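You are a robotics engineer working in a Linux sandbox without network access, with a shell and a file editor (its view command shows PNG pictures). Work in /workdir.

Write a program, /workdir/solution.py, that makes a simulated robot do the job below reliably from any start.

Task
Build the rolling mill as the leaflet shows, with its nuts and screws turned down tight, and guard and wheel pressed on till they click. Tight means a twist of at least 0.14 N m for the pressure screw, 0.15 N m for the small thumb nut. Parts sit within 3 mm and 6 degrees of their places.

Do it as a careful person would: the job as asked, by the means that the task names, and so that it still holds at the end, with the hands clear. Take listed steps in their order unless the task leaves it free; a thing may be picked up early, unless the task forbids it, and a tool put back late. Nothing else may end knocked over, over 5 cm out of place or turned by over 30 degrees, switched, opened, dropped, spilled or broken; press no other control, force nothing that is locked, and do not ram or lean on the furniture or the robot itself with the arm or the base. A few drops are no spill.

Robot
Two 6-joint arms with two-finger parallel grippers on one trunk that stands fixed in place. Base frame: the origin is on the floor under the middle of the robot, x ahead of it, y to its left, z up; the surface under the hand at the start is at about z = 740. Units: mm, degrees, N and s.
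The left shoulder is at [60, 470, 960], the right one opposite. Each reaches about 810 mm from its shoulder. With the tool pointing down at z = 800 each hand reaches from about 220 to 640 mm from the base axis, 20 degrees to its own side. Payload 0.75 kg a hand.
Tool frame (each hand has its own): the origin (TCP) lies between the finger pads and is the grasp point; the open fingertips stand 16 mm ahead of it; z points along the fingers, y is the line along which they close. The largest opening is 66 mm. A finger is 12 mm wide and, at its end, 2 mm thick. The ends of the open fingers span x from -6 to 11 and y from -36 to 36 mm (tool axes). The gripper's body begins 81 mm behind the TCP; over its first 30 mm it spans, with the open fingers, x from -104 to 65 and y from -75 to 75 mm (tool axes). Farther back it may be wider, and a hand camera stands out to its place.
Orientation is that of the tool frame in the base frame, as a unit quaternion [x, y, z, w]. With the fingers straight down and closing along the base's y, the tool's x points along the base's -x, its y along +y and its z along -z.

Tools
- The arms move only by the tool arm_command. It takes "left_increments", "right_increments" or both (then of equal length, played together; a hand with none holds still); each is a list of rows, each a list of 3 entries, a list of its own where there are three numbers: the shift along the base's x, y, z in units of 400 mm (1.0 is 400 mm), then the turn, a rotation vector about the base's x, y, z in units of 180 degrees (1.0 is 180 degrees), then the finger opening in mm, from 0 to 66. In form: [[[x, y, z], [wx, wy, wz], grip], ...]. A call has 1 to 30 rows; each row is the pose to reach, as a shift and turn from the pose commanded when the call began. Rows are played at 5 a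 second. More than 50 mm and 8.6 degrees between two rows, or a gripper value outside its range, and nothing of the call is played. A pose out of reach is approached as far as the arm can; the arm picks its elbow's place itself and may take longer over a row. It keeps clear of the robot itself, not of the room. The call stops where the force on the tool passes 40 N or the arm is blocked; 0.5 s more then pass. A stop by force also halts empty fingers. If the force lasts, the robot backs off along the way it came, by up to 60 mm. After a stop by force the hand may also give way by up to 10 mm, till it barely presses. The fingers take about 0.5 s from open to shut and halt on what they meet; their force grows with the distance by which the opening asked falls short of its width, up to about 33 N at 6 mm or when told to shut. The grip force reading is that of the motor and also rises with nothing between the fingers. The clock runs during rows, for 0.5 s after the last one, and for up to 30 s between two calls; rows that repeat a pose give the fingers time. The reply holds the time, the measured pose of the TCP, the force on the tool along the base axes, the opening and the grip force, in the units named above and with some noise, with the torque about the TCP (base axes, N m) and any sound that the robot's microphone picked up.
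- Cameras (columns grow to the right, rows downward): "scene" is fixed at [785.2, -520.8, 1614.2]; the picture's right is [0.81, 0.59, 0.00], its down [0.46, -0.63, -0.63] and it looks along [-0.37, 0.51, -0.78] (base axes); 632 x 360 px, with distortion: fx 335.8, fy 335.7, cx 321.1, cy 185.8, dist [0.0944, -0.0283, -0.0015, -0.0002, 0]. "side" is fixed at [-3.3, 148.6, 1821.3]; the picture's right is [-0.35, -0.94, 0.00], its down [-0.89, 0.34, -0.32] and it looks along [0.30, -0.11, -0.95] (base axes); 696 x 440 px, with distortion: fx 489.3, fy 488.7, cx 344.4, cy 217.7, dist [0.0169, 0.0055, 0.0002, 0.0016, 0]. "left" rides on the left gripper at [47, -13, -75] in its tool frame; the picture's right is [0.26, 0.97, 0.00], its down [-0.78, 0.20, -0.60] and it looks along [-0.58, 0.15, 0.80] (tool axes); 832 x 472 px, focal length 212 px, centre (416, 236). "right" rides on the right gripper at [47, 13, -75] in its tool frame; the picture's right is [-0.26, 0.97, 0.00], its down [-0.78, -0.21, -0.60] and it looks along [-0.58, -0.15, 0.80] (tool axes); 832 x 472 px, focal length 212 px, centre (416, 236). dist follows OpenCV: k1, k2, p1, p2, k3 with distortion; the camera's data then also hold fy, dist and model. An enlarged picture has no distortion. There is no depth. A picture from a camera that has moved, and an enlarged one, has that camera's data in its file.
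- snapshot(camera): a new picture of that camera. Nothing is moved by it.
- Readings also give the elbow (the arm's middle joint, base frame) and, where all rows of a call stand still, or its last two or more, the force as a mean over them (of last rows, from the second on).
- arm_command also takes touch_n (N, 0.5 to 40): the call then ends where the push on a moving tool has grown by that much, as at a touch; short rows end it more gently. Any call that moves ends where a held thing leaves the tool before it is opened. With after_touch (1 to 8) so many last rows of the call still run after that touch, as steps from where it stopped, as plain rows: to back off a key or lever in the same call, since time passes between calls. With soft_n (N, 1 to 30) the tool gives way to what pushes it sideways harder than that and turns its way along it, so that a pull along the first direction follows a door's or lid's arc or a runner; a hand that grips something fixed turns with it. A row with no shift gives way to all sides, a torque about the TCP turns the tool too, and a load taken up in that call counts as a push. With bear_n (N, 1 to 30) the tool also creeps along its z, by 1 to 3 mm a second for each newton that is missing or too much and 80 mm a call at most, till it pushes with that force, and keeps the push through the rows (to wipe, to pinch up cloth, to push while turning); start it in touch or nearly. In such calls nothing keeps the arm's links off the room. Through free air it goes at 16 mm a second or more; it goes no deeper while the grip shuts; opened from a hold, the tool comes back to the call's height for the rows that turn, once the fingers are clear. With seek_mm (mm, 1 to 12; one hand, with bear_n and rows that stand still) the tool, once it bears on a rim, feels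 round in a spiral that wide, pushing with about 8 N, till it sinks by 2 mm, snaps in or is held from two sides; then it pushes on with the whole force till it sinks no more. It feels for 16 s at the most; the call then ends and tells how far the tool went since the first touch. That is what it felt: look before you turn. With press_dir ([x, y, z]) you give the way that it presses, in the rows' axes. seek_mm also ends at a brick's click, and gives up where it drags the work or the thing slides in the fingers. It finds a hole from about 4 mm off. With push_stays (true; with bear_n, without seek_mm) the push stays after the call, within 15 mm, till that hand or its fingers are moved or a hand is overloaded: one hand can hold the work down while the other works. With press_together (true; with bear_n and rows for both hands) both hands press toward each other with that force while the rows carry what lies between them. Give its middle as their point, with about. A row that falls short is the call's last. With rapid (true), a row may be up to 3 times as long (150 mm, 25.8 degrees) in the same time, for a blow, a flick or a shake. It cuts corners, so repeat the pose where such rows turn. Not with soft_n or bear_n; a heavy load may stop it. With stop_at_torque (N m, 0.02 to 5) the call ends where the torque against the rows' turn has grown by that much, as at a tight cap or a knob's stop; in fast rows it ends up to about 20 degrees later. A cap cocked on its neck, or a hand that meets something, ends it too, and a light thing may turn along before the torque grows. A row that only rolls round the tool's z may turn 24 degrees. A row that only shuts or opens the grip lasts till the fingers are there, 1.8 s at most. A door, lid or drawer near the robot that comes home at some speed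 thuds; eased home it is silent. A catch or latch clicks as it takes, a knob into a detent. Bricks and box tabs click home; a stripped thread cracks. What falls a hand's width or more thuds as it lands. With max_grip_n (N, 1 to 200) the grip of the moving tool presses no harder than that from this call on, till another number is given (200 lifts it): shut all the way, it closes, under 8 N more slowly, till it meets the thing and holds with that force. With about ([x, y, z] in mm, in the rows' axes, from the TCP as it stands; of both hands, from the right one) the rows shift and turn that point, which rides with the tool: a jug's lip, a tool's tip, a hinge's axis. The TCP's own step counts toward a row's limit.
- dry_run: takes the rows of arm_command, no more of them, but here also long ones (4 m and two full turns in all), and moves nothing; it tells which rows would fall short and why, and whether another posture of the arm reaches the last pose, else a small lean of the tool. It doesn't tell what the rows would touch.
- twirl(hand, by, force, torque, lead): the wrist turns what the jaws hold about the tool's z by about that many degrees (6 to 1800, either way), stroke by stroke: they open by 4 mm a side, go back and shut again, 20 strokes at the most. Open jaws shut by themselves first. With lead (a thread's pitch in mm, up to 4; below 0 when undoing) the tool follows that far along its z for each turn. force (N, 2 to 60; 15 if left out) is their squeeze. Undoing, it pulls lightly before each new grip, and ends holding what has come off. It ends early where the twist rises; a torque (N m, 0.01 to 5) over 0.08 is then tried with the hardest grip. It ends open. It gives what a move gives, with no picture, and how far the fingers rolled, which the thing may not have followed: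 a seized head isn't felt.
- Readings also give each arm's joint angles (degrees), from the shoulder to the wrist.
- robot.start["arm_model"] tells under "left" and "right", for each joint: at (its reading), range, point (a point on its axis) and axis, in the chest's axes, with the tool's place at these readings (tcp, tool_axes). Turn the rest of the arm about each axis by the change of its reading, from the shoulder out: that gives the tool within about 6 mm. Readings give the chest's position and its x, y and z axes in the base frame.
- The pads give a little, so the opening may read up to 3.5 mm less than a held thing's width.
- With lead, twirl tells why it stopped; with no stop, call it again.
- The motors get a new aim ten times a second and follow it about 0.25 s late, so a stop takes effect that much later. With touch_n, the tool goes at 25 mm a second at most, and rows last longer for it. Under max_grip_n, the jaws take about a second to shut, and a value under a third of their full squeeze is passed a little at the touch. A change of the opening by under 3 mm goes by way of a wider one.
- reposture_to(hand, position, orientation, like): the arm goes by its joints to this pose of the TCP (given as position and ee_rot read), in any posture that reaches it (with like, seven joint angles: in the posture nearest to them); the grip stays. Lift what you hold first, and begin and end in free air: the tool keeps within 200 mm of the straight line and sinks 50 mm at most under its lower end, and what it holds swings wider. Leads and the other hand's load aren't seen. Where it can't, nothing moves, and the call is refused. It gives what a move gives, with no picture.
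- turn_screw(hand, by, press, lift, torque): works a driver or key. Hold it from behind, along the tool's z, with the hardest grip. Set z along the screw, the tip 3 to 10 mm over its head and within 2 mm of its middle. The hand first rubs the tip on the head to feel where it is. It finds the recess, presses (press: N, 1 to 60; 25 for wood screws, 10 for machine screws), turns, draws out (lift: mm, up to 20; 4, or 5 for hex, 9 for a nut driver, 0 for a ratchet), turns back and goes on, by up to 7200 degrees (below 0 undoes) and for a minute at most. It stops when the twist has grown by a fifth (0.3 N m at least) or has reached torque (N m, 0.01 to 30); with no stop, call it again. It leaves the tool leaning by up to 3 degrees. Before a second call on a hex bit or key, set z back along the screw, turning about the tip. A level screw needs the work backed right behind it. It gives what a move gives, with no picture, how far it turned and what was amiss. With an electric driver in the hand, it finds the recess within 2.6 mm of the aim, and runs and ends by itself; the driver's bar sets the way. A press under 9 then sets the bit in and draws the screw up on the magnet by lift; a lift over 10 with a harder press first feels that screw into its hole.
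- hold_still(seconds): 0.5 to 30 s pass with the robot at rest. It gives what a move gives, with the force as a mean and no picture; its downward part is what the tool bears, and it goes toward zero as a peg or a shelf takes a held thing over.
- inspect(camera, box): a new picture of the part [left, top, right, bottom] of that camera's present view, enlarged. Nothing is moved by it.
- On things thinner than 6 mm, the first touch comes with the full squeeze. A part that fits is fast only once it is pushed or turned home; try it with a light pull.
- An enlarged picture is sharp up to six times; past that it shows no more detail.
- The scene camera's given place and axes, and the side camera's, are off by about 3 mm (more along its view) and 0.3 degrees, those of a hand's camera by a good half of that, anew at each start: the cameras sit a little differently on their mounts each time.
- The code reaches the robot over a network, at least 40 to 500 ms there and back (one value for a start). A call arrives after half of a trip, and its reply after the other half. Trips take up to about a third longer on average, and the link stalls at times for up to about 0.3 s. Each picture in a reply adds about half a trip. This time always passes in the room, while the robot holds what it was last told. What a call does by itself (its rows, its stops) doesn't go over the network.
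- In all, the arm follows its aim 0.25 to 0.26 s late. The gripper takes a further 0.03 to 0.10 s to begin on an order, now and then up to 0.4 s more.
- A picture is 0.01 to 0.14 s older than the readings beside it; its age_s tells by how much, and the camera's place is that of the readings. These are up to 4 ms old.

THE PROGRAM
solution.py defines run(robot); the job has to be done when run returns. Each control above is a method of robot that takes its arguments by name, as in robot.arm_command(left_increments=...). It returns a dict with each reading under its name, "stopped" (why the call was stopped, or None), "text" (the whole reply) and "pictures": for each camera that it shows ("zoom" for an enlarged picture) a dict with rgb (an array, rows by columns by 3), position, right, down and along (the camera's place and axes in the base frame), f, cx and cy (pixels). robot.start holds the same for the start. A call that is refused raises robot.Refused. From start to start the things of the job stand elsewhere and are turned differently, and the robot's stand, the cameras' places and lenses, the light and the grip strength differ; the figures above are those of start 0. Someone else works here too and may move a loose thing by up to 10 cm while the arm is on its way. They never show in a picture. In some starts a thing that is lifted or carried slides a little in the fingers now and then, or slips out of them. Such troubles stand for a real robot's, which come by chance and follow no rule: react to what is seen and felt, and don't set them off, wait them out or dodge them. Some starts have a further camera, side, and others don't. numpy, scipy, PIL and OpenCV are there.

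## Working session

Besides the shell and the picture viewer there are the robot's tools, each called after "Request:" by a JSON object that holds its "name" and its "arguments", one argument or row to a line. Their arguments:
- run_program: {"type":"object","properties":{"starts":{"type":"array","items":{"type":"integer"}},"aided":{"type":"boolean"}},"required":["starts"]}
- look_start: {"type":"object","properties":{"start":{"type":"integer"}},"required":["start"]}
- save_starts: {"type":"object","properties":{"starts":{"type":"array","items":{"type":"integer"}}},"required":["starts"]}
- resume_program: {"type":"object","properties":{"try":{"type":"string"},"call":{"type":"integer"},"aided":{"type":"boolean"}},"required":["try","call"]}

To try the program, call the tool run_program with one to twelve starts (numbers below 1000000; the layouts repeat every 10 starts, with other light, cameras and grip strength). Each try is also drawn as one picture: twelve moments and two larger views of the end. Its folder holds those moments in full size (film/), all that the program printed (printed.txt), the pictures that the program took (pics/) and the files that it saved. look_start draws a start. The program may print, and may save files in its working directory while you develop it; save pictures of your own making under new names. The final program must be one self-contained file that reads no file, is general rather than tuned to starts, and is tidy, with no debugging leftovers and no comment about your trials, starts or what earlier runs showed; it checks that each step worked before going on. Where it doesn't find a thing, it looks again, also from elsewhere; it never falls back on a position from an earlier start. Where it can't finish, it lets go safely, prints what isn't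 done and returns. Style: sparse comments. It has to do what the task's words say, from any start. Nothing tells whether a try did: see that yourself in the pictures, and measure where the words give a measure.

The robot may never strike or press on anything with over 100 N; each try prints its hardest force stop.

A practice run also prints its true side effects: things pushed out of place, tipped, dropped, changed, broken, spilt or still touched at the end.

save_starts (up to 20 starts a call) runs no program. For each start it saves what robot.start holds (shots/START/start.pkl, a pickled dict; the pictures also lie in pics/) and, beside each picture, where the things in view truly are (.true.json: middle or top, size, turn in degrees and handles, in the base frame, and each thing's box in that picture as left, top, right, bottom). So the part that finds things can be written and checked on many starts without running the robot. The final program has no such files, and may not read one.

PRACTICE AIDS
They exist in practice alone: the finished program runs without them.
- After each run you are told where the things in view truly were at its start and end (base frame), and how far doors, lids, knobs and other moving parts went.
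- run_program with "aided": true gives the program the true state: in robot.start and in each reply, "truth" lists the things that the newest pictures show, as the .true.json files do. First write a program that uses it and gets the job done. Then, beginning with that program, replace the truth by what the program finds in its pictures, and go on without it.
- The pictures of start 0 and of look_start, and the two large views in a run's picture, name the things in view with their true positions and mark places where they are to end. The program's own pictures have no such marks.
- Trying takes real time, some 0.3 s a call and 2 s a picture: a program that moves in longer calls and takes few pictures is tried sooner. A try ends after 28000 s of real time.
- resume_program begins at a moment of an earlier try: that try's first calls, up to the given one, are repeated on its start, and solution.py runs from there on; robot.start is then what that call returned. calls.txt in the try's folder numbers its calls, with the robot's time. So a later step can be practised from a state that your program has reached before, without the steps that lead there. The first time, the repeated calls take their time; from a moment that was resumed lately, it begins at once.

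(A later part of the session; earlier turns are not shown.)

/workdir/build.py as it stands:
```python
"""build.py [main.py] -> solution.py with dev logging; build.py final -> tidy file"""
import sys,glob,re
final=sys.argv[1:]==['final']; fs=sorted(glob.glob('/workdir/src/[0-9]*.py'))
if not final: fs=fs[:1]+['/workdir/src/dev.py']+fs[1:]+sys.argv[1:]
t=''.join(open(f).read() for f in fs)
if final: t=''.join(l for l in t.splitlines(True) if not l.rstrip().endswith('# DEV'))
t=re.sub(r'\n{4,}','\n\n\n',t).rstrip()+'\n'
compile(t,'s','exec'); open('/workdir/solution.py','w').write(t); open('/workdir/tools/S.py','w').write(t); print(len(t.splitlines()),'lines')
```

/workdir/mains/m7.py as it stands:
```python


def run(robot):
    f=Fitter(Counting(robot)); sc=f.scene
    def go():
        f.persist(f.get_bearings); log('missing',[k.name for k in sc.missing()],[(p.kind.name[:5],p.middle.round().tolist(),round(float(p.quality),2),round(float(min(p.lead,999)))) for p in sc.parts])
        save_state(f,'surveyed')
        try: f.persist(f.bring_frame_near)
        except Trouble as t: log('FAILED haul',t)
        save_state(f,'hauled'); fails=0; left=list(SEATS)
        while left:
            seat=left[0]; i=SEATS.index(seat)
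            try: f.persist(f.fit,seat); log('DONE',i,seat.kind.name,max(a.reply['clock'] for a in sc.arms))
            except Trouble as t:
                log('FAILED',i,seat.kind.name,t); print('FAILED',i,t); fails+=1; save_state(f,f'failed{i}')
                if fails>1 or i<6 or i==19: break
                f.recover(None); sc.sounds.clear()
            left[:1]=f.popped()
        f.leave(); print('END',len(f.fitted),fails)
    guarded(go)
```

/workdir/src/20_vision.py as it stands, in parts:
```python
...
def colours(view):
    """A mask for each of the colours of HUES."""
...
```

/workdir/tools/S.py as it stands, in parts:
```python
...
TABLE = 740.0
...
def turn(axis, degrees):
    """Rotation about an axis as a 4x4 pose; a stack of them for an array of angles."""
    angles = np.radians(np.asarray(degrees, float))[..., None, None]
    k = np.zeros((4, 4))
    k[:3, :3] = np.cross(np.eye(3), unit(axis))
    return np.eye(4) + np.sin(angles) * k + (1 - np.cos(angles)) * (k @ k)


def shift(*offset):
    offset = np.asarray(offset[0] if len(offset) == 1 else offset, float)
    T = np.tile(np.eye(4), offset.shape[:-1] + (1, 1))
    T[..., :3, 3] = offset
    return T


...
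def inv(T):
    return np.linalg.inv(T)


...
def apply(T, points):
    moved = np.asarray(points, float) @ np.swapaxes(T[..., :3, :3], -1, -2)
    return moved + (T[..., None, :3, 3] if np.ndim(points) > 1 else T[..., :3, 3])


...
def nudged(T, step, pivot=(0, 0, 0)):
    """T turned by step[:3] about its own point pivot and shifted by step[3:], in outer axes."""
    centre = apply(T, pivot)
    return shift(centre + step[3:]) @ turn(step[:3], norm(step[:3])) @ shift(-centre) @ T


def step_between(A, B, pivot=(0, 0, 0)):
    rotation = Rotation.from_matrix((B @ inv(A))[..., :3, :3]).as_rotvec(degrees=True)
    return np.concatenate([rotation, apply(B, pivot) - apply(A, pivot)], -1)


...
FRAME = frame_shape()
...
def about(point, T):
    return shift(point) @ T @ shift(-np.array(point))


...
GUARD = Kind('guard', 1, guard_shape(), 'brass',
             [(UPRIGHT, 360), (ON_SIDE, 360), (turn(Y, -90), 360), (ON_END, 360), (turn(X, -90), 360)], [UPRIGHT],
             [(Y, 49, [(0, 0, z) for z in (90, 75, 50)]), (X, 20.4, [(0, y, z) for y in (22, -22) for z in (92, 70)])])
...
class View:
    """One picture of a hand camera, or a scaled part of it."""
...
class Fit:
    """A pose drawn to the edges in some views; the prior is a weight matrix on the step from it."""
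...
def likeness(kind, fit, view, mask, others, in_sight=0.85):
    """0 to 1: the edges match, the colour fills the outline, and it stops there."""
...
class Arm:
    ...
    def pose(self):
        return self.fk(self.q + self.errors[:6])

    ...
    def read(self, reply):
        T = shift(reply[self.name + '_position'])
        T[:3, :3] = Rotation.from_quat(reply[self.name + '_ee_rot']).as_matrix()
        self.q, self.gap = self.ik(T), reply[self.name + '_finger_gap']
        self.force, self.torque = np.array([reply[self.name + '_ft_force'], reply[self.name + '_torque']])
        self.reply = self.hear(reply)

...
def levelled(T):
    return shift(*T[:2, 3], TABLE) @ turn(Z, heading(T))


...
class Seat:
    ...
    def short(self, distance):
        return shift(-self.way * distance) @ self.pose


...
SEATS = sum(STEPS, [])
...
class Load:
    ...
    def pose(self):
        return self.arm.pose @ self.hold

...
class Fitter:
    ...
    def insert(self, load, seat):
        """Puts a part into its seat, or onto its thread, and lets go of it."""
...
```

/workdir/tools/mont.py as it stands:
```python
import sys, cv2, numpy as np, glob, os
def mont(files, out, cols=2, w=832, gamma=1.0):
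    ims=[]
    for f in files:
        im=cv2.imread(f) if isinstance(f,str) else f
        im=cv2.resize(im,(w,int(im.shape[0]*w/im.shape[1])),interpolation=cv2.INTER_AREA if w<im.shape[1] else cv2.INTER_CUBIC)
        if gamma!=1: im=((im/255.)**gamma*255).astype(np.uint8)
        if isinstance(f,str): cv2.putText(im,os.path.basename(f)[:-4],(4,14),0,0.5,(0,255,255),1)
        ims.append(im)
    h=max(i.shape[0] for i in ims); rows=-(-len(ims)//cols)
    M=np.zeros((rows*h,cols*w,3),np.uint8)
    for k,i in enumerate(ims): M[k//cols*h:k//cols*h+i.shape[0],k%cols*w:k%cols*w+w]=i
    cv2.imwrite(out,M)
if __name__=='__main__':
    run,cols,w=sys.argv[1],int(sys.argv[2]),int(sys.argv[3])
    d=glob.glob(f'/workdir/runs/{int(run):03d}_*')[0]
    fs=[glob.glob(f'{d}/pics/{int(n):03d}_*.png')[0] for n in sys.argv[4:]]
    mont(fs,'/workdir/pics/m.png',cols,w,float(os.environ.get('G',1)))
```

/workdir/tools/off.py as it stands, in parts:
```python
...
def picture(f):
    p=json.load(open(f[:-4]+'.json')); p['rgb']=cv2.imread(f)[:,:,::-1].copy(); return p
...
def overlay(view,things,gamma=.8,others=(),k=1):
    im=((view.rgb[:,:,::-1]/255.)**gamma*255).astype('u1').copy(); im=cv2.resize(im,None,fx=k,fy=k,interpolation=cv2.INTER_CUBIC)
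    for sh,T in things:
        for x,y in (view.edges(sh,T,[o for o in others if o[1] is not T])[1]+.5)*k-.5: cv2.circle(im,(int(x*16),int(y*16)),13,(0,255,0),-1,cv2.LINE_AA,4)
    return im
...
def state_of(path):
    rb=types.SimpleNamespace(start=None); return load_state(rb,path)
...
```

View /workdir/pics/m.png

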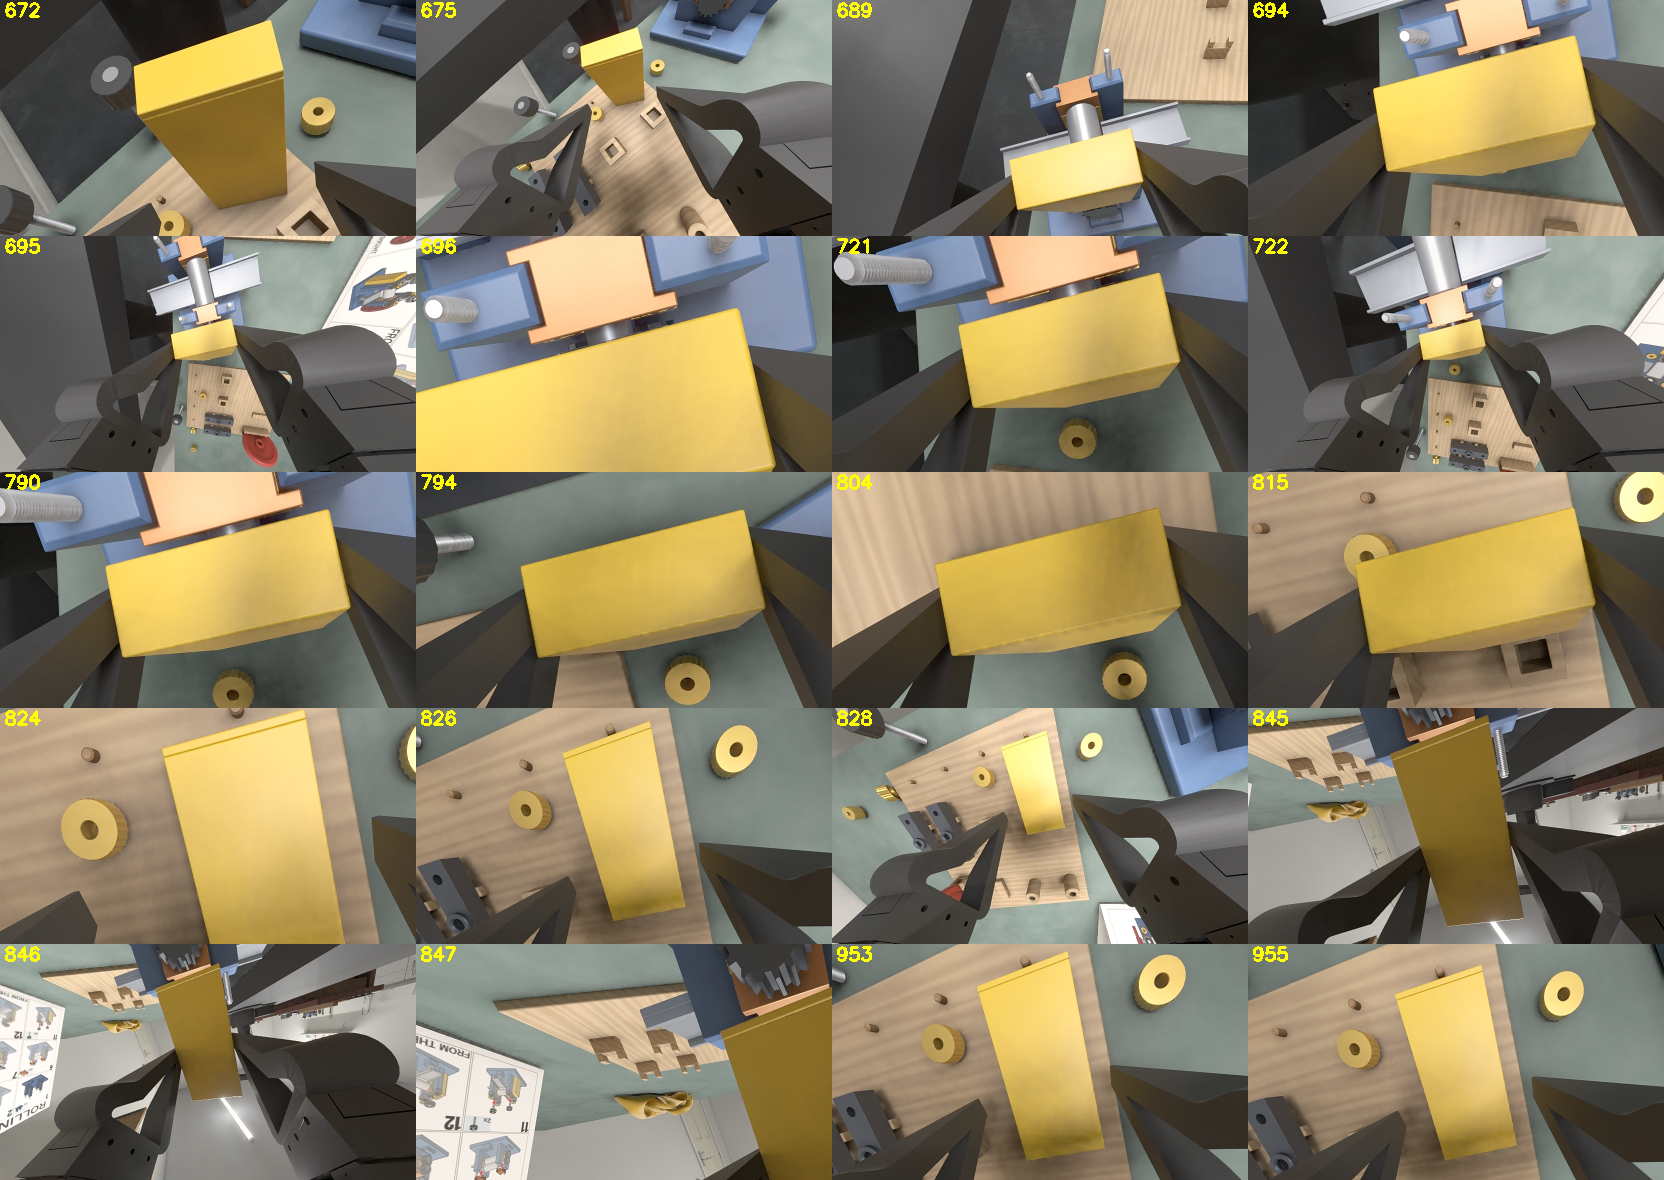

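```bash
cd /workdir && python3 build.py mains/m7.py >/dev/null; sed -n '/^class View/,/def local/p' src/20_vision.py | head -30; grep -n "def frame_shape" -A26 src/12_models.py; cat > /tmp/t9.py <<'E'
import sys,time; sys.path.insert(0,'/workdir/tools')
from off import *
np.set_printoptions(precision=1,suppress=True,linewidth=160)
f=state_of('/workdir/runs/046_start70/hauled.pkl'); sc=f.scene; arm=sc.arms[1]; arm.errors[:]=0; arm.gap=48
d='/workdir/runs/051_start90/pics/'
for n in ('675_right','695_right','722_right','738_right','750_right','760_right','769_right','781_right'):
    p=picture(d+n+'.png'); print(n,p['position'],p['along'],p['down'])
E
python3 /tmp/t9.py; sed -n '641,668p' runs/051_start90/calls.txt | awk '{printf "%s ", $2}'
```

```text
class View:
    """One picture of a hand camera, or a scaled part of it."""

    def __init__(self, picture, arm):
        self.rgb, self.f = picture['rgb'], picture['f']
        self.centre = np.array([picture['cx'], picture['cy']]) - 0.5
        self.arm, self.fingers = arm, finger_shape(round(arm.gap))
        self.joints = arm.ik(camera_pose(picture) @ inv(arm.given_mount))
        self.tool, self.pose = arm.true_poses(self.joints)
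        self.levels, self.masks = {}, {}

    def local(self, points):
2:def frame_shape():
3-    """x runs along the rollers toward the wheel; the origin is on the table between the cheeks."""
4-    s = Shape()
5-    s.block((-85.3, 61.3), 73.3, (0, 16), edges=False)
6-    for side, z in itertools.product(SIGNS, (4.7, 13.3)):
7-        s.rod(X, (-85.3, 61.3), 2.7, (0, side * 72.8, z), rims=())
8-        s.rod(Y, (-73.3, 73.3), 2.7, (side * 72.8 - 12, 0, z), rims=())
9-    for a in SIGNS:
10-        cheek = (a * 37.6, a * 53.4)
11-        s.block(cheek, 16, (16, 44))
12-        for b in SIGNS:
13-            s.block(cheek, (b * 16, b * 46), (16, 112.1))
14-            s.block(cheek, (b * 16, b * 46), (112.1, 114), inset=1.85)
15-            s.rod(Z, (114, 140), 3, (a * 45.5, b * 34, 0), rims=())
16-            s.block(13.8, (a * 58 + b * 7.5, a * 58 + b * 13.8), (16, 36))
17-            s.block((b * 7.5, b * 13.8), (a * 50.5, a * 65.5), (16, 36))
18-    s.block((-77.4, -63.5), 19.1, (16, 26))
19-    return s.finish(2.0)
20-
21-
22-def bearing_shape(height, grooves):
23-    s = Shape()
24-    for a in SIGNS:
25-        s.block(12.5, (a * 7.4, a * 15.5), (0, height))
26-        s.block(12.5, (a * 5.5, a * 7.4), (2.5 * (0 in grooves), height - 2.5), edges=False)
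27-        for b in SIGNS:
28-            s.block((b * 8.6, b * 12.5), (a * 15.5, a * 21), (0, height))
675_right [476.9, -165.1, 923.1] [-0.3389, 0.0263, -0.9405] [0.7118, -0.6465, -0.2746]
695_right [410.0, 26.7, 1030.1] [-0.1098, -0.3131, -0.9433] [0.14, -0.9444, 0.2972]
722_right [410.8, 27.2, 945.6] [-0.1325, -0.3112, -0.9411] [0.1344, -0.9463, 0.294]
738_right [409.6, 26.4, 935.4] [-0.1303, -0.3206, -0.9382] [0.1425, -0.9425, 0.3023]
750_right [410.7, 27.5, 947.6] [-0.1294, -0.3011, -0.9448] [0.1375, -0.949, 0.2836]
760_right [410.9, 28.3, 950.9] [-0.1245, -0.3004, -0.9456] [0.1359, -0.9492, 0.2836]
769_right [408.0, 27.7, 949.3] [-0.1125, -0.3066, -0.9452] [0.1379, -0.9468, 0.2908]
781_right [410.4, 27.5, 953.2] [-0.1187, -0.2934, -0.9486] [0.1332, -0.9514, 0.2776]
1024.2 1025.8 1027.0 1028.2 1029.4 1030.6 1031.8 1033.0 1034.2 1035.4 1036.6 1037.8 1038.9 1040.1 1041.3 1042.5 1043.7 1044.9 1046.1 1047.3 1048.4 1049.6 1051.7 1055.7 1058.1 1058.4 1058.8 1059.2 
```

```bash
cd /workdir && python3 - <<'E'
import cv2,numpy as np,glob
d='runs/051_start90/pics/'
ims=[]
for n in (695,722,738,750,760,781):
    f=glob.glob(f'{d}{n}_*.png')[0]; im=cv2.imread(f)[0:280,230:590]; im=((im/255.)**.8*255).astype('u1'); im=cv2.resize(im,None,fx=1.55,fy=1.55,interpolation=cv2.INTER_CUBIC); cv2.putText(im,str(n),(4,16),0,.6,(0,255,255),2); ims.append(im)
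cv2.imwrite('pics/m.png',np.vstack([np.hstack(ims[k:k+3]) for k in range(0,6,3)]))
E
grep -h "engage guard\|snapped\|within guard" runs/04[3467]_start*/log.txt | grep -A3 "engage guard" | grep -c "engage guard"; for d in runs/04[3467]_start*; do echo -n "$(grep -c 'engage guard' $d/log.txt) "; done
```

```text
25
1 1 1 1 1 1 2 1 1 1 1 1 1 1 1 1 1 1 3 3 
```

View /workdir/pics/m.png

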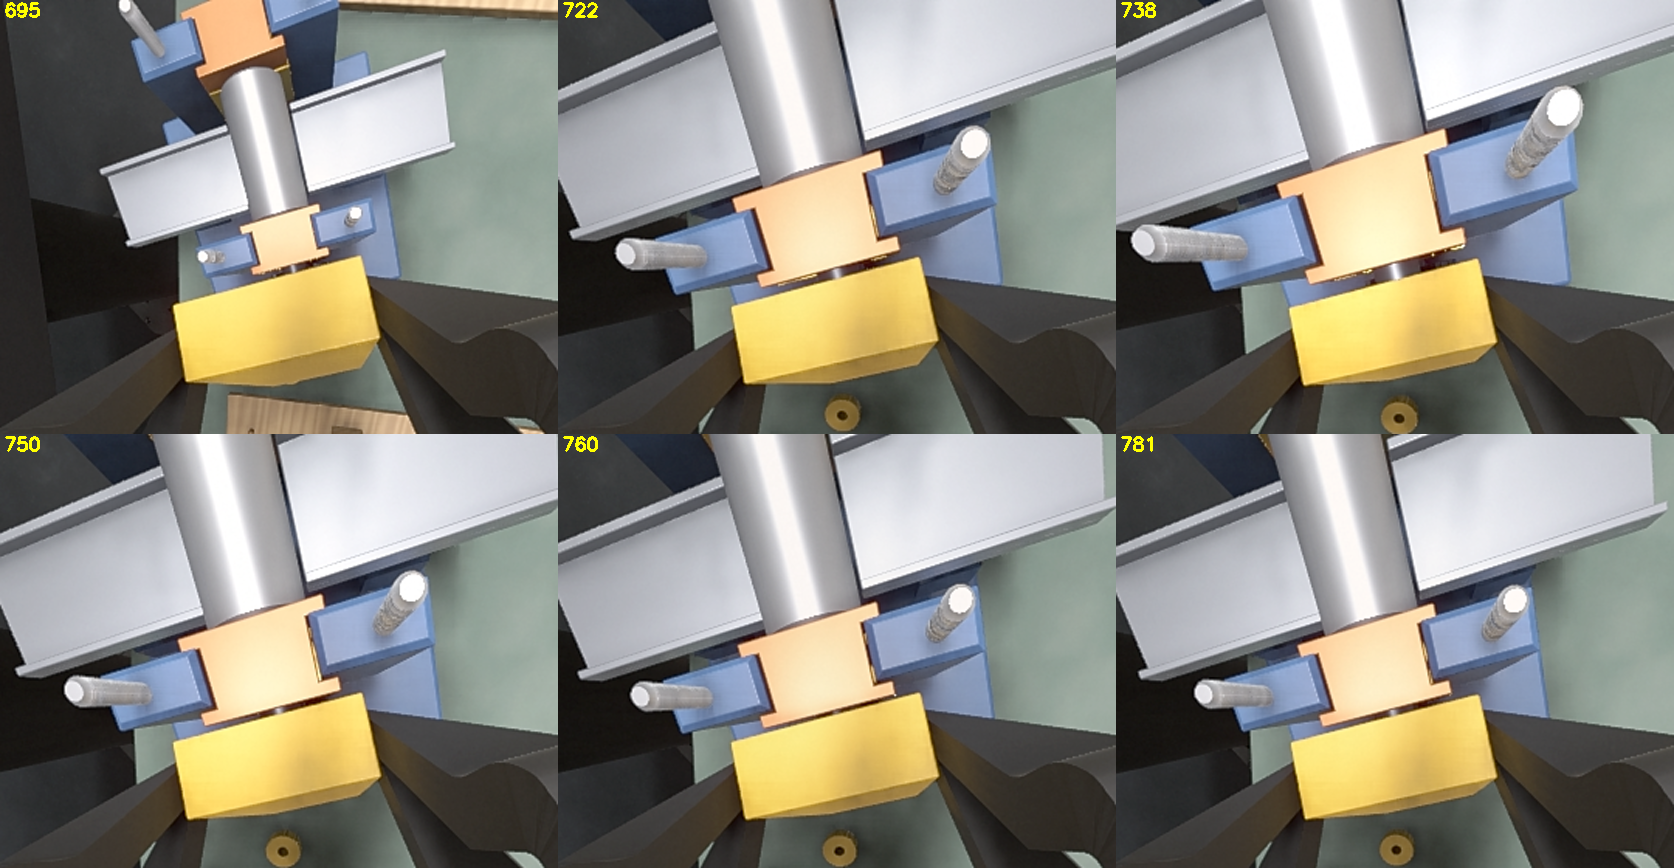

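```bash
cd /workdir && cat > /tmp/t9.py <<'E'
import sys,time; sys.path.insert(0,'/workdir/tools')
from off import *
np.set_printoptions(precision=1,suppress=True,linewidth=160)
f=state_of('/workdir/runs/046_start70/hauled.pkl'); sc=f.scene; arm=sc.arms[1]; arm.errors[:]=0; arm.gap=48.4
d='/workdir/runs/051_start90/pics/'
F0=shift(368,88,TABLE)@turn(Z,109.4)
mounted=lambda T:[(s.kind.shape,T@s.pose) for s in SEATS[:10]]
rng=np.random.default_rng(0); ims=[]
rel=None
for n,zs in ((695,(694,696)),(722,(721,723)),(738,(737,739)),(750,(749,751)),(781,(780,782))):
    v=View(picture(f'{d}{n}_right.png'),arm); z0,z1=[View(picture(f'{d}{k}_zoom.png'),arm) for k in zs]
    if rel is None:
        best=None
        for k in range(60):
            T=about(v.pose[:3,3],turn(X,rng.normal(0,2.5))@turn(Y,rng.normal(0,2.5))@turn(Z,rng.normal(0,3)))@shift(rng.normal(0,4,3))@F0
            g=(GUARD.shape,T@SEATS[10].short(114))
            fit=Fit(FRAME,T,[v],8,mounted(T)+[g]); 
            if best is None or fit.evidence>best.evidence: best=fit
        F=best.pose
    G0=F@SEATS[10].short(114) if rel is None else v.pose@rel
    gs=[Fit(GUARD.shape,about(apply(G0,(0,0,100)),turn(X,a)@turn(Y,b))@shift(rng.normal(0,3,3)*(rel is None))@G0,[z0],5) for a in (-3,0,3) for b in (-3,0,3) for _ in range(3 if rel is None else 1)]
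    g=max(gs,key=lambda f:f.evidence); rel=inv(v.pose)@g.pose
    fs=[Fit(FRAME,nudged(F,rng.normal(0,1,6)*(k>0),FRAME.centre),[v,z1],4,mounted(F)+[(GUARD.shape,g.pose)]) for k in range(8)]
    fr=max(fs,key=lambda f:f.evidence); F=fr.pose
    R=inv(F@SEATS[10].pose)@g.pose
    print(n,'frame',round(fr.score,2),round(fr.seen,2),'tilt',step_between(levelled(F),F)[:3],F[:3,3],'guard',round(g.score,2),'foot',R[:3,3],'top',apply(R,(0,0,100)),'rot',step_between(np.eye(4),R)[:3])
    if n in (695,722): ims+= [overlay(w,[(FRAME,F),(GUARD.shape,g.pose)],others=mounted(F)+[(GUARD.shape,g.pose)]) for w in (v,z0)]
cv2.imwrite('/workdir/pics/m.png',np.vstack([np.hstack(ims[:2]),np.hstack(ims[2:])]))
E
python3 /tmp/t9.py
```

```text
695 frame 0.81 0.37 tilt [-0.6  3.5  0. ] [357.6  76.  741.2] guard 0.82 foot [ -2.2   6.7 112.9] top [ -1.4   1.9 212.8] rot [2.7 0.4 0.2]
722 frame 0.78 0.2 tilt [-0.9  4.5  0. ] [361.4  76.4 741.8] guard 0.81 foot [-1.1 13.4 25.7] top [ -0.6   2.3 125.1] rot [ 6.4  0.3 -0.2]
738 frame 0.87 0.19 tilt [-0.4  3.6  0. ] [363.7  77.4 741.6] guard 0.83 foot [-4.2 15.2 12.4] top [ -1.9   2.8 111.6] rot [7.1 1.3 0.3]
750 frame 0.84 0.21 tilt [-0.5  3.6  0. ] [363.4  77.1 741.9] guard 0.86 foot [ 0.   8.1 22.9] top [  0.1   1.3 122.6] rot [3.9 0.  0.2]
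781 frame 0.85 0.21 tilt [-0.4  3.3  0. ] [363.2  77.7 742.1] guard 0.9 foot [-0.5 -1.3 25. ] top [ -0.2   0.1 125. ] rot [-0.8  0.2 -0.2]
```

View /workdir/pics/m.png

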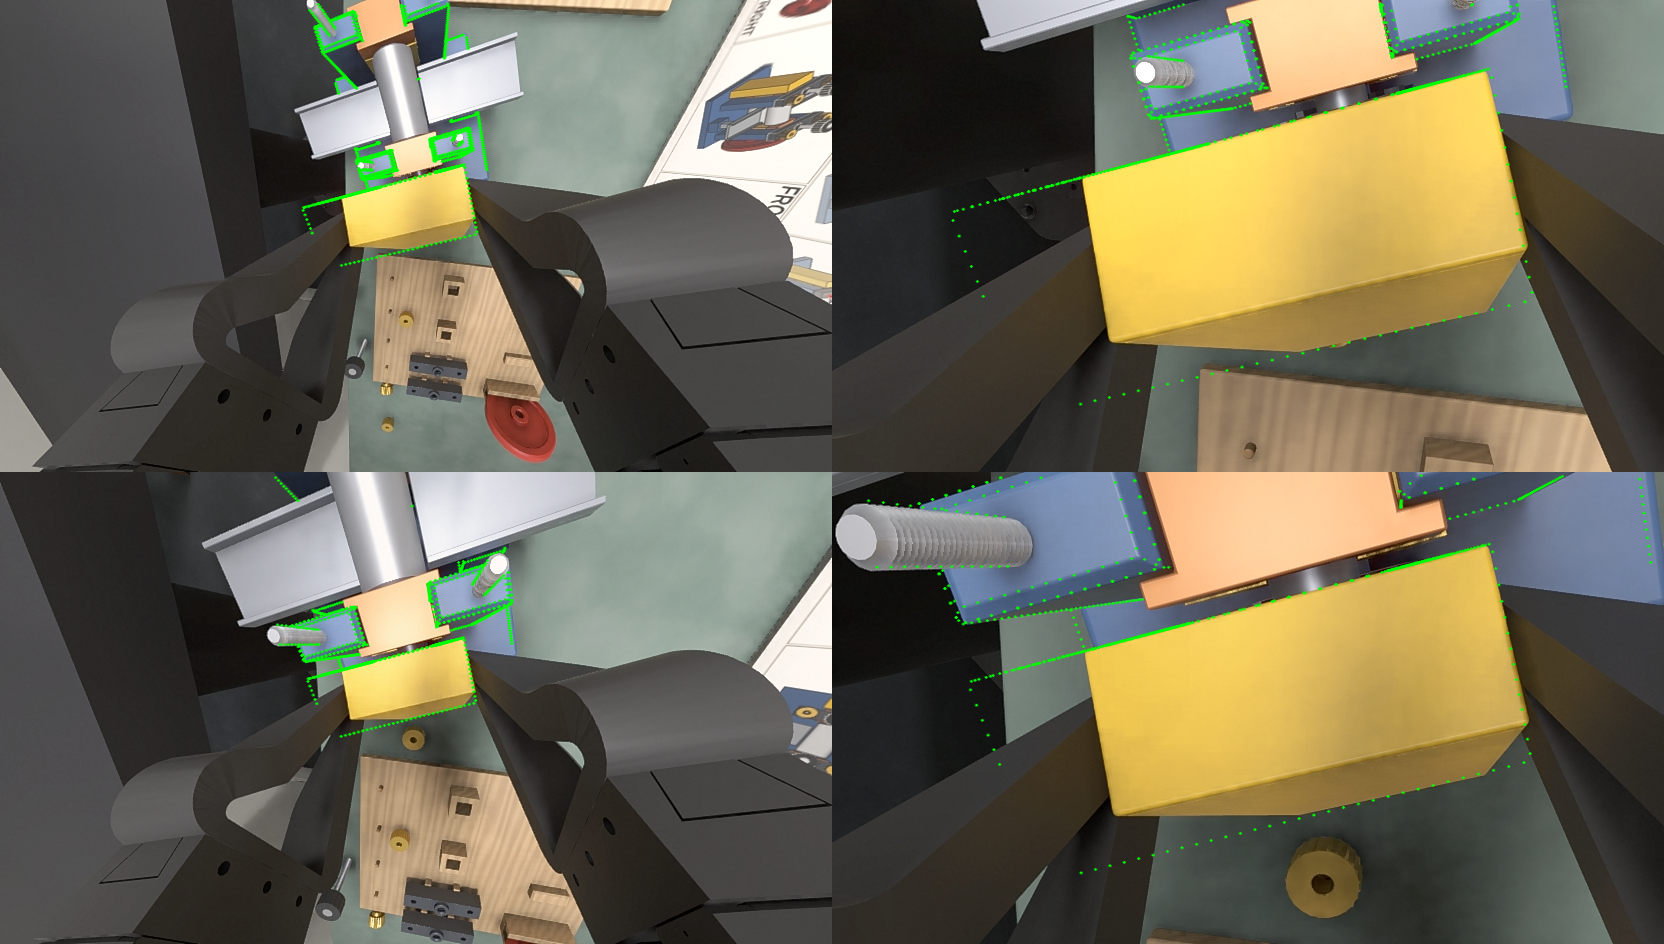

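```bash
cd /workdir && cat > /tmp/t10.py <<'E'
exec(open('/tmp/t9.py').read().split("rel=None")[0])
F=shift(357.6,76,741.2)@Rotation.from_rotvec([-0.6,3.5,0],degrees=True).as_matrix().tolist().__class__ and None
E
cat > /tmp/t10.py <<'E'
exec(open('/tmp/t9.py').read().split("rel=None")[0])
F=shift(357.6,76,741.2)@turn(X,-.6)@turn(Y,3.5)@turn(Z,109.4)
v=View(picture(f'{d}695_right.png'),arm); F=Fit(FRAME,F,[v],4,mounted(F)+[(GUARD.shape,F@SEATS[10].short(100))]).pose
H0=inv(v.tool)@F@SEATS[10].short(114)
print('believed hold, about',H0[:3])
ims=[]
for n in (689,691,694,721,790,815):
    z=View(picture(f'{d}{n}_zoom.png'),arm); mask=colours(z)['brass']
    out=[]
    for dz in (8,4,0,-4,-8,-12,-16,-20,-24):
        g=Fit(GUARD.shape,z.tool@H0@shift(0,0,dz),[z],4); out.append((likeness(GUARD,g,z,mask,[],.5),g,dz))
    print(n,[(dz,round(float(g.score),2),round(float(l),2),round(float((inv(H0)@inv(z.tool)@g.pose)[2,3]))) for l,g,dz in out])
    g=max(out,key=first)[1]; print('   best',step_between(np.eye(4),inv(H0)@inv(z.tool)@g.pose),g.seen)
    ims.append(cv2.resize(overlay(z,[(GUARD.shape,g.pose)]),None,fx=.66,fy=.66,interpolation=cv2.INTER_AREA))
cv2.imwrite('/workdir/pics/m.png',np.vstack([np.hstack(ims[:3]),np.hstack(ims[3:])]))
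E
python3 /tmp/t10.py; sed -n '/def edges/,/def steps/p' src/20_vision.py; sed -n '/def finish/,/def hides/p' src/10_shape.py
```

```text
believed hold, about [[  0.9  -0.    0.3 -15.7]
 [ -0.   -1.    0.   -2.6]
 [  0.3  -0.   -0.9  71.8]]
689 [(8, 0.4, 0.29, 8), (4, 0.48, 0.36, 5), (0, 0.51, 0.38, 5), (-4, 0.43, 0.35, -1), (-8, 0.74, 0.63, -9), (-12, 0.75, 0.63, -9), (-16, 0.77, 0.68, -11), (-20, 0.66, 0.63, -16), (-24, 0.97, 0.97, -22)]
   best [ -0.3   0.4   0.3  -2.1  -1.1 -22.4] 0.9668367346938775
691 [(8, 0.75, 0.63, 4), (4, 0.8, 0.76, -2), (0, 0.81, 0.77, -3), (-4, 0.85, 0.81, -3), (-8, 0.97, 0.59, -22), (-12, 0.97, 0.59, -22), (-16, 0.97, 0.59, -22), (-20, 0.97, 0.59, -22), (-24, 0.97, 0.59, -22)]
   best [-3.7  0.4  0.3 -2.  -4.6 -3. ] 0.9693877551020408
694 [(8, 0.45, 0.39, 4), (4, 0.44, 0.38, 4), (0, 0.47, 0.41, 3), (-4, 0.28, 0.25, -4), (-8, 0.5, 0.3, -14), (-12, 0.51, 0.3, -12), (-16, 0.98, 0.59, -23), (-20, 0.98, 0.59, -23), (-24, 0.98, 0.59, -23)]
   best [  1.2   0.5   0.3  -2.2   1.4 -22.8] 0.9667519181585678
721 [(8, 0.45, 0.34, 7), (4, 0.51, 0.44, 2), (0, 0.49, 0.44, -1), (-4, 0.6, 0.52, -2), (-8, 0.6, 0.35, -12), (-12, 0.4, 0.24, -18), (-16, 0.53, 0.32, -21), (-20, 0.48, 0.29, -19), (-24, 0.97, 0.59, -22)]
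   best [  1.2   0.7   0.3  -3.    1.3 -22.2] 0.9668367346938775
790 [(8, 0.43, 0.32, 8), (4, 0.44, 0.33, 5), (0, 0.45, 0.39, -4), (-4, 0.43, 0.38, -5), (-8, 0.59, 0.52, -5), (-12, 0.38, 0.31, -11), (-16, 0.7, 0.43, -15), (-20, 0.98, 0.61, -22), (-24, 0.48, 0.29, -18)]
   best [  1.1   1.2  -0.1  -4.5   1.1 -22.3] 0.9668367346938775
815 [(8, 0.35, 0.26, 7), (4, 0.33, 0.27, 0), (0, 0.38, 0.32, -7), (-4, 0.88, 0.75, -6), (-8, 0.37, 0.31, -15), (-12, 0.96, 0.48, -22), (-16, 0.96, 0.48, -22), (-20, 0.96, 0.48, -22), (-24, 0.96, 0.48, -22)]
   best [ 1.8  1.   0.2 -3.5  4.6 -6.5] 0.9718670076726342
    def edges(self, shape, T, others=()):
        """Visible edge points, their pixels and normals, and the share of edges not hidden."""
        points, along = shape.outline(apply(inv(T), self.pose[:3, 3]))
        points, along = apply(T, points), along @ T[:3, :3].T
        seen = self.sees(points, others)
        points, along = points[seen], along[seen]
        pixels = self.project(points)
        normals = unit(self.project(points + 0.1 * along) - pixels)[:, ::-1] * (1, -1)
        return points, pixels, normals, seen.mean() if len(seen) else 0.0

    def silhouette(self, *things):
        canvas = np.zeros(self.rgb.shape[:2], 'u1')
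        for shape, T in things:
            for solid in np.split(self.local(apply(T, shape.corners)), np.cumsum([len(s) for s in shape.solids[:-1]])):
                ahead, behind = solid[solid[:, 2] > 5], solid[solid[:, 2] <= 5, None]
                if len(ahead) and len(behind):
                    cuts = ahead + (behind - ahead) * (ahead[:, 2:] - 5) / (ahead - behind)[..., 2:]
                    ahead = np.r_[ahead, cuts.reshape(-1, 3)]
                if len(ahead):
                    pixels = np.clip(self.centre + self.f * ahead[:, :2] / ahead[:, 2:], -1e4, 1e4)
                    cv2.fillConvexPoly(canvas, cv2.convexHull(np.round(pixels * 8).astype('i4')), 1, shift=3)
        return canvas

    def uncovered(self, things=(), margin=0):
        """Where neither the fingers nor those things are in the picture."""
        return grown(self.silhouette((self.fingers, self.tool), *things), margin) == 0

    def shade(self, colour):
        """Where the picture has that colour, taking copper and brass for one."""
        masks = self.masks = self.masks or colours(self)
        return masks['copper'] | masks['brass'] if colour in ('copper', 'brass') else masks[colour]

    def aimed(self, point, scale, size):
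        """A small view from the same place straight at the point, and a warp of pictures into it."""
        view = copy.copy(self)
        local = self.local(point)
        view.pose, view.f = self.pose @ swing(Z, local), scale * norm(local)
        view.centre, view.rgb = np.full(2, size // 2), np.zeros((size, size, 3), 'u1')
        rays = np.dstack([*(np.mgrid[:size, :size][::-1] - size // 2), np.full((size, size), view.f)])
        source = self.project(apply(view.pose, rays)).astype('f4')
        blur = 0.3 + 0.4 * self.scale(point) / scale
        return view, lambda image: cv2.remap(cv2.GaussianBlur(image.astype('f4'), (0, 0), blur),
                                             source, None, cv2.INTER_LINEAR)

    def level(self, k):
        """The picture halved k times, and the contrast that its grain alone gives."""
        if k not in self.levels:
            if k:
                image = cv2.pyrDown(self.level(k - 1)[0])
            else:
                image = cv2.GaussianBlur(16 * np.sqrt(self.rgb.astype('f4') + 5), (0, 0), 0.8)
            grain = np.median(norm(image[::3, 2::3] - image[::3, :-2:3], axis=2))
            self.levels[k] = image, 1.5 * grain + 3
        return self.levels[k]

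    def steps(self, pixels, normals, reach):
    def finish(self, spacing=1.0):
        self.spacing = spacing
        self.corners = np.concatenate(self.solids)
        self.centre = (self.corners.min(0) + self.corners.max(0)) / 2
        self.radius = norm(self.corners - self.centre, axis=1).max()
        faces = [np.unique(ConvexHull(s).equations.round(5), axis=0) for s in self.solids]
        self.faces = np.concatenate(faces).astype('f4')
        self.starts = np.cumsum([0] + [len(f) for f in faces[:-1]])
        points, along = self.sample(self.creases)
        across = unit(np.cross(along, (0.31, 0.53, 0.79)))
        round_it = np.arange(12)[:, None, None] * np.pi / 6
        probes = points + 0.2 * (np.cos(round_it) * across + np.sin(round_it) * np.cross(along, across))
        real = (self.distance(probes) < 0).sum(0) % 6 != 0
        more_points, more_along = self.sample(self.lines)
        self.points, self.along = np.r_[points[real], more_points], np.r_[along[real], more_along]
        return self

    def body(self):
        """Points spread through the solids."""
        points = np.random.default_rng(0).uniform(self.corners.min(0), self.corners.max(0), (3000, 3))
        return points[self.distance(points) < 0][:200]

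    def sample(self, segments):
        a, b = np.reshape(segments, (-1, 2, 3)).transpose(1, 0, 2)
        counts = np.maximum(1, np.round(norm(b - a, axis=1) / self.spacing)).astype(int)
        which = np.repeat(np.arange(len(a)), counts)
        share = (np.arange(len(which)) - (np.cumsum(counts) - counts)[which] + 0.5) / counts[which]
        return a[which] + (b - a)[which] * share[:, None], unit(b - a)[which]

    def heights(self, points):
        return np.asarray(points, 'f4') @ self.faces[:, :3].T + self.faces[:, 3]

    def distance(self, points):
        return np.maximum.reduceat(self.heights(points), self.starts, -1).min(-1)

    def hides(self, points, eye):
```

View /workdir/pics/m.png

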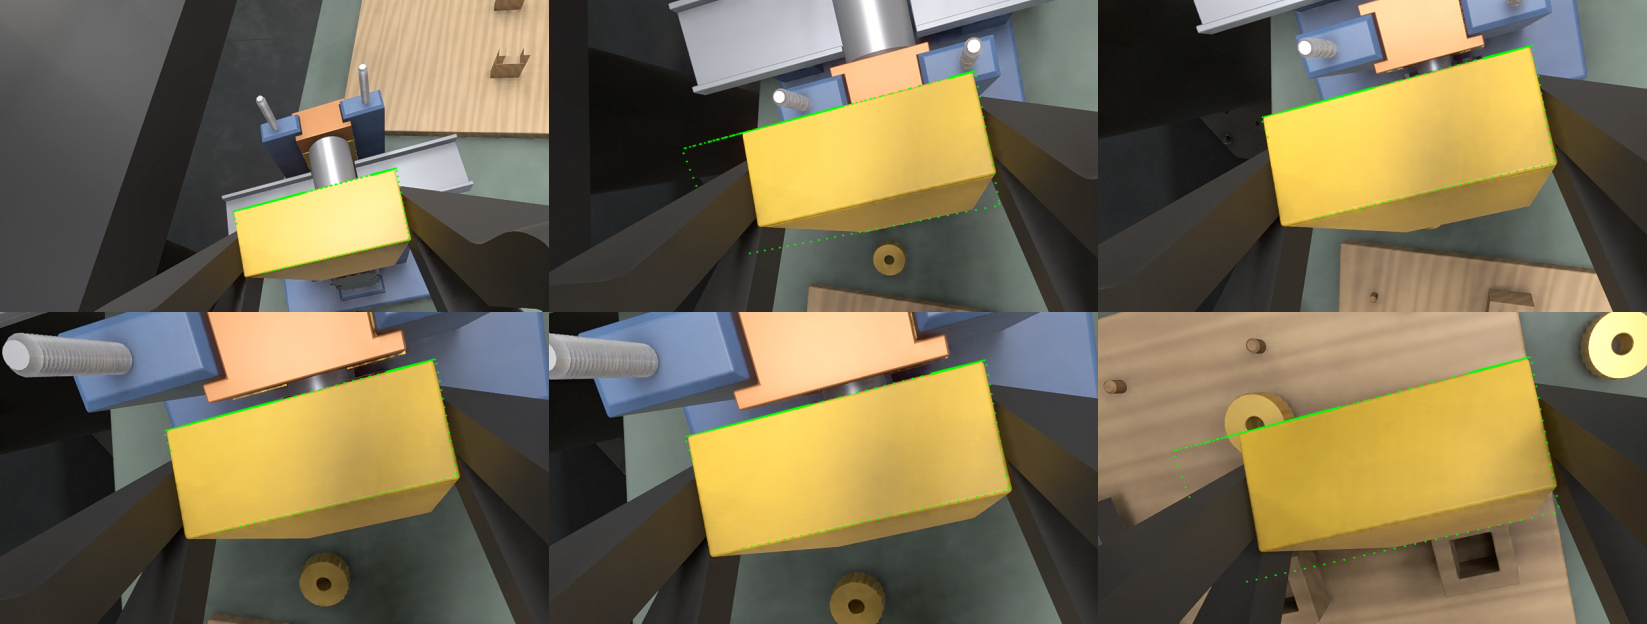

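```bash
cd /workdir && ls && grep -n "def measure" -A95 src/60_work.py | head -170
```

```text
__pycache__
build.py
mains
old
pics
runs
shots
solution.py
src
start0
tools
25:    def measure(self):
26-        """Finds how the part really sits between the pads; False if it has slid or swung there."""
27-        self.check()
28-        kind, shape, others = self.kind, self.shape, self.scene.things(boards=False)
29-        view, lean, leans = self.arm.close_up(shape, self.pose, 9), self.lean, (0,)
30-        if kind is WHEEL:
31-            # Its rim gives the pads little purchase, and its far end shows through the slit between them.
32-            view.fingers, lean, leans = finger_shape(round(self.arm.gap) + 6), 2, (0, 3, -3)
33-        axes, self.part.pose = np.kron(np.eye(2), view.tool[:3, :3]), view.tool @ self.hold
34-        prior, loose = (axes @ np.diag(np.array([off, 4, off, 3, np.clip(off, 1, 2), 2.5]) ** -2) @ axes.T
35-                        for off in (lean, 9.0))
36-        fit, pads = Fit(shape, self.part.pose, [view], 4, others, prior), PAD + 8 * Z
37-        if kind is WHEEL or fit.score < 0.88 * kind.clearest or norm(step_between(self.part.pose, fit.pose)[:3]) > 3:
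38-            hinge = unit(np.cross(Y, self.hold[:3, 3] - PAD))
39-            starts = [shift(x, 0, z) @ about(pads, turn(Y, slant) @ turn(hinge, lean)) @ self.hold
40-                      for slant in (0, 9, -9, 20, -20) for lean in leans
41-                      for x, z in ((0, 0), (0, 6), (0, 11), (0, -5), (6, 2), (-6, 2))]
42-            fits = [fit] + [Fit(shape, view.tool @ hold, [view], 5, others, prior) for hold in starts]
43-            mask, in_sight = colours(view)[kind.colour], 0.8 * max(fit.seen, 0.1)
44-            fit = max(fits, key=lambda f: likeness(kind, f, view, mask, others, in_sight) + 0.02 * (f is fits[0]))
45-        if fit.score < 0.75 * kind.clearest:
46-            twists = [turn(X, a) @ turn(Y, b) @ turn(Z, c) for a, b, c in itertools.product((0, 7, -7), repeat=3)]
47-            cocked = [Fit(shape, view.tool @ about(pads, twist) @ self.hold, [view], 5, others, loose) for twist in twists]
48-            fit = max(cocked + [fit], key=lambda f: f.score * (f.seen > 0.8 * fit.seen) + 0.15 * (f is fit))
49-            self.lean = 5.0 if fit in cocked else self.lean
50-        if not self.score:
51-            fit, self.part.lead = righted(kind, fit, view, others, self.part.belief(fit.pose))
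52-        log('  held', self.kind.name, fit.score, fit.seen, step_between(self.hold, inv(view.tool) @ fit.pose, self.shape.centre), self.arm.gap, (inv(view.tool) @ fit.pose)[:3, 3])  # DEV
53-        show(view, [(self.shape, fit.pose)], others)  # DEV
54-        hold = inv(view.tool) @ fit.pose
55-        if kind is WHEEL:
56-            hold = hold @ turn(X, step_between(inv(self.hold) @ hold, np.eye(4))[0])
57-        slip = step_between(self.hold, hold, shape.centre)
58-        firm = norm(slip[:3]) < 7 and norm(slip[3:]) < 5 and fit.score > 0.8 * self.score
59-        self.hold, self.part.pose, self.score = hold, view.tool @ hold, fit.score
60-        self.shifted |= not firm
61-        return firm
62-
63-
64-# How far to the sides of the aim a part is tried in turn: along the camera's view, and across it.
65-RETRIES = (0, 0), (0, 0), (1.2, 0), (-1.2, 0), (0, 1), (0, -1), (2.2, 0)
66-
67-
68-class Entry:
69-    """One try at bringing a held part into its seat, aimed by where the hand's own camera has the frame."""
70-
71-    def __init__(self, load, seat, twin, early):
72-        self.load, self.arm, self.seat, self.early = load, load.arm, seat, early
73-        mouth = apply(seat.short(seat.entry - 5), load.shape.centre * (1, 1, 0) + grid(28, 40, 12, 99))
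74-        self.frame = load.scene.sight_frame(load.arm, mouth)
75-        if seat.kind in SNAPPING:
76-            load.scene.sounds.clear()
77-        self.target, self.way = self.frame @ seat.pose @ twin, self.frame[:3, :3] @ seat.way
78-        self.tool, self.foot, self.rest = self.target @ inv(load.hold), load.hold[:3, 3], early + seat.thread
79-
80-    def within(self, short, aside=np.inf):
81-        """Whether the part has clicked home or is that near its place, along its way and across it."""
82-        gap = (self.target - self.load.pose)[:3, 3]
83-        log('  within', self.seat.kind.name, 'in', self.seat.entry - gap @ self.way, 'short', gap @ self.way, '<', short, 'aside', norm(np.cross(gap, self.way)), -gap, self.arm.force, self.arm.clicked)  # DEV
84-        clicked = self.seat.kind in SNAPPING and self.arm.clicked
85-        return clicked or gap @ self.way < short and norm(np.cross(gap, self.way)) < aside
86-
87-    def engage(self, miss):
88-        """Brings the part to the seat's mouth, beside the aim by miss, and some way in; False if it lands on the rim."""
89-        arm, seat, way = self.arm, self.seat, self.way
90-        side = unit(np.cross(way, self.target[:3, 3] - apply(self.tool, arm.given_mount[:3, 3])))
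91-        offset = miss[0] * np.cross(side, way) + miss[1] * side
92-        if seat.kind is GUARD:
93-            offset = 1.5 * (offset - self.frame[:3, 0])
94-        depth = min(9, seat.entry - self.rest)
95-        log('  engage', seat.kind.name, miss, 'depth', depth, 'early', self.early)  # DEV
96-        if not arm.creep(shift(offset - way * (seat.entry + 2.5)) @ self.tool, way, self.foot, within=0.7):
97-            return False
98-        if seat.kind is WHEEL:
99-            return self.slip_on()
100-        arm.line(shift(way * (depth + 4)) @ arm.goal, 3, rest=1)
101-        short = seat.entry - depth + 2.4
102-        if not self.within(short, 2.5):
103-            arm.wiggle(way, self.foot)
104-            if not self.within(short):
105-                return False
106-        return seat.kind is GUARD or self.load.measure() and self.within(short)
107-
108-    def slip_on(self):
109-        """Takes the wheel onto its stub with the wrist alone, which keeps the height where the big joints would drop."""
110-        arm, spoke = self.arm, unit(self.tool[:3, :3] @ ((self.foot - PAD) * (1, 0, 1)))
111-        arm.play(arm.want + arm.aside(np.linspace(0, 10, 5)[1:, None] * self.way, self.foot), rest=1)
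112-        for reach in (0, 2.5, 4.5):
113-            if reach:
114-                arm.comb(spoke, np.cross(spoke, self.way), reach, self.foot)
115-            self.load.measure()
116-            if self.within(self.seat.entry - 5.3, 2.5 + reach / 2):
117-                return True
118-        return False
119-
120-    def push_home(self, leeway):
```

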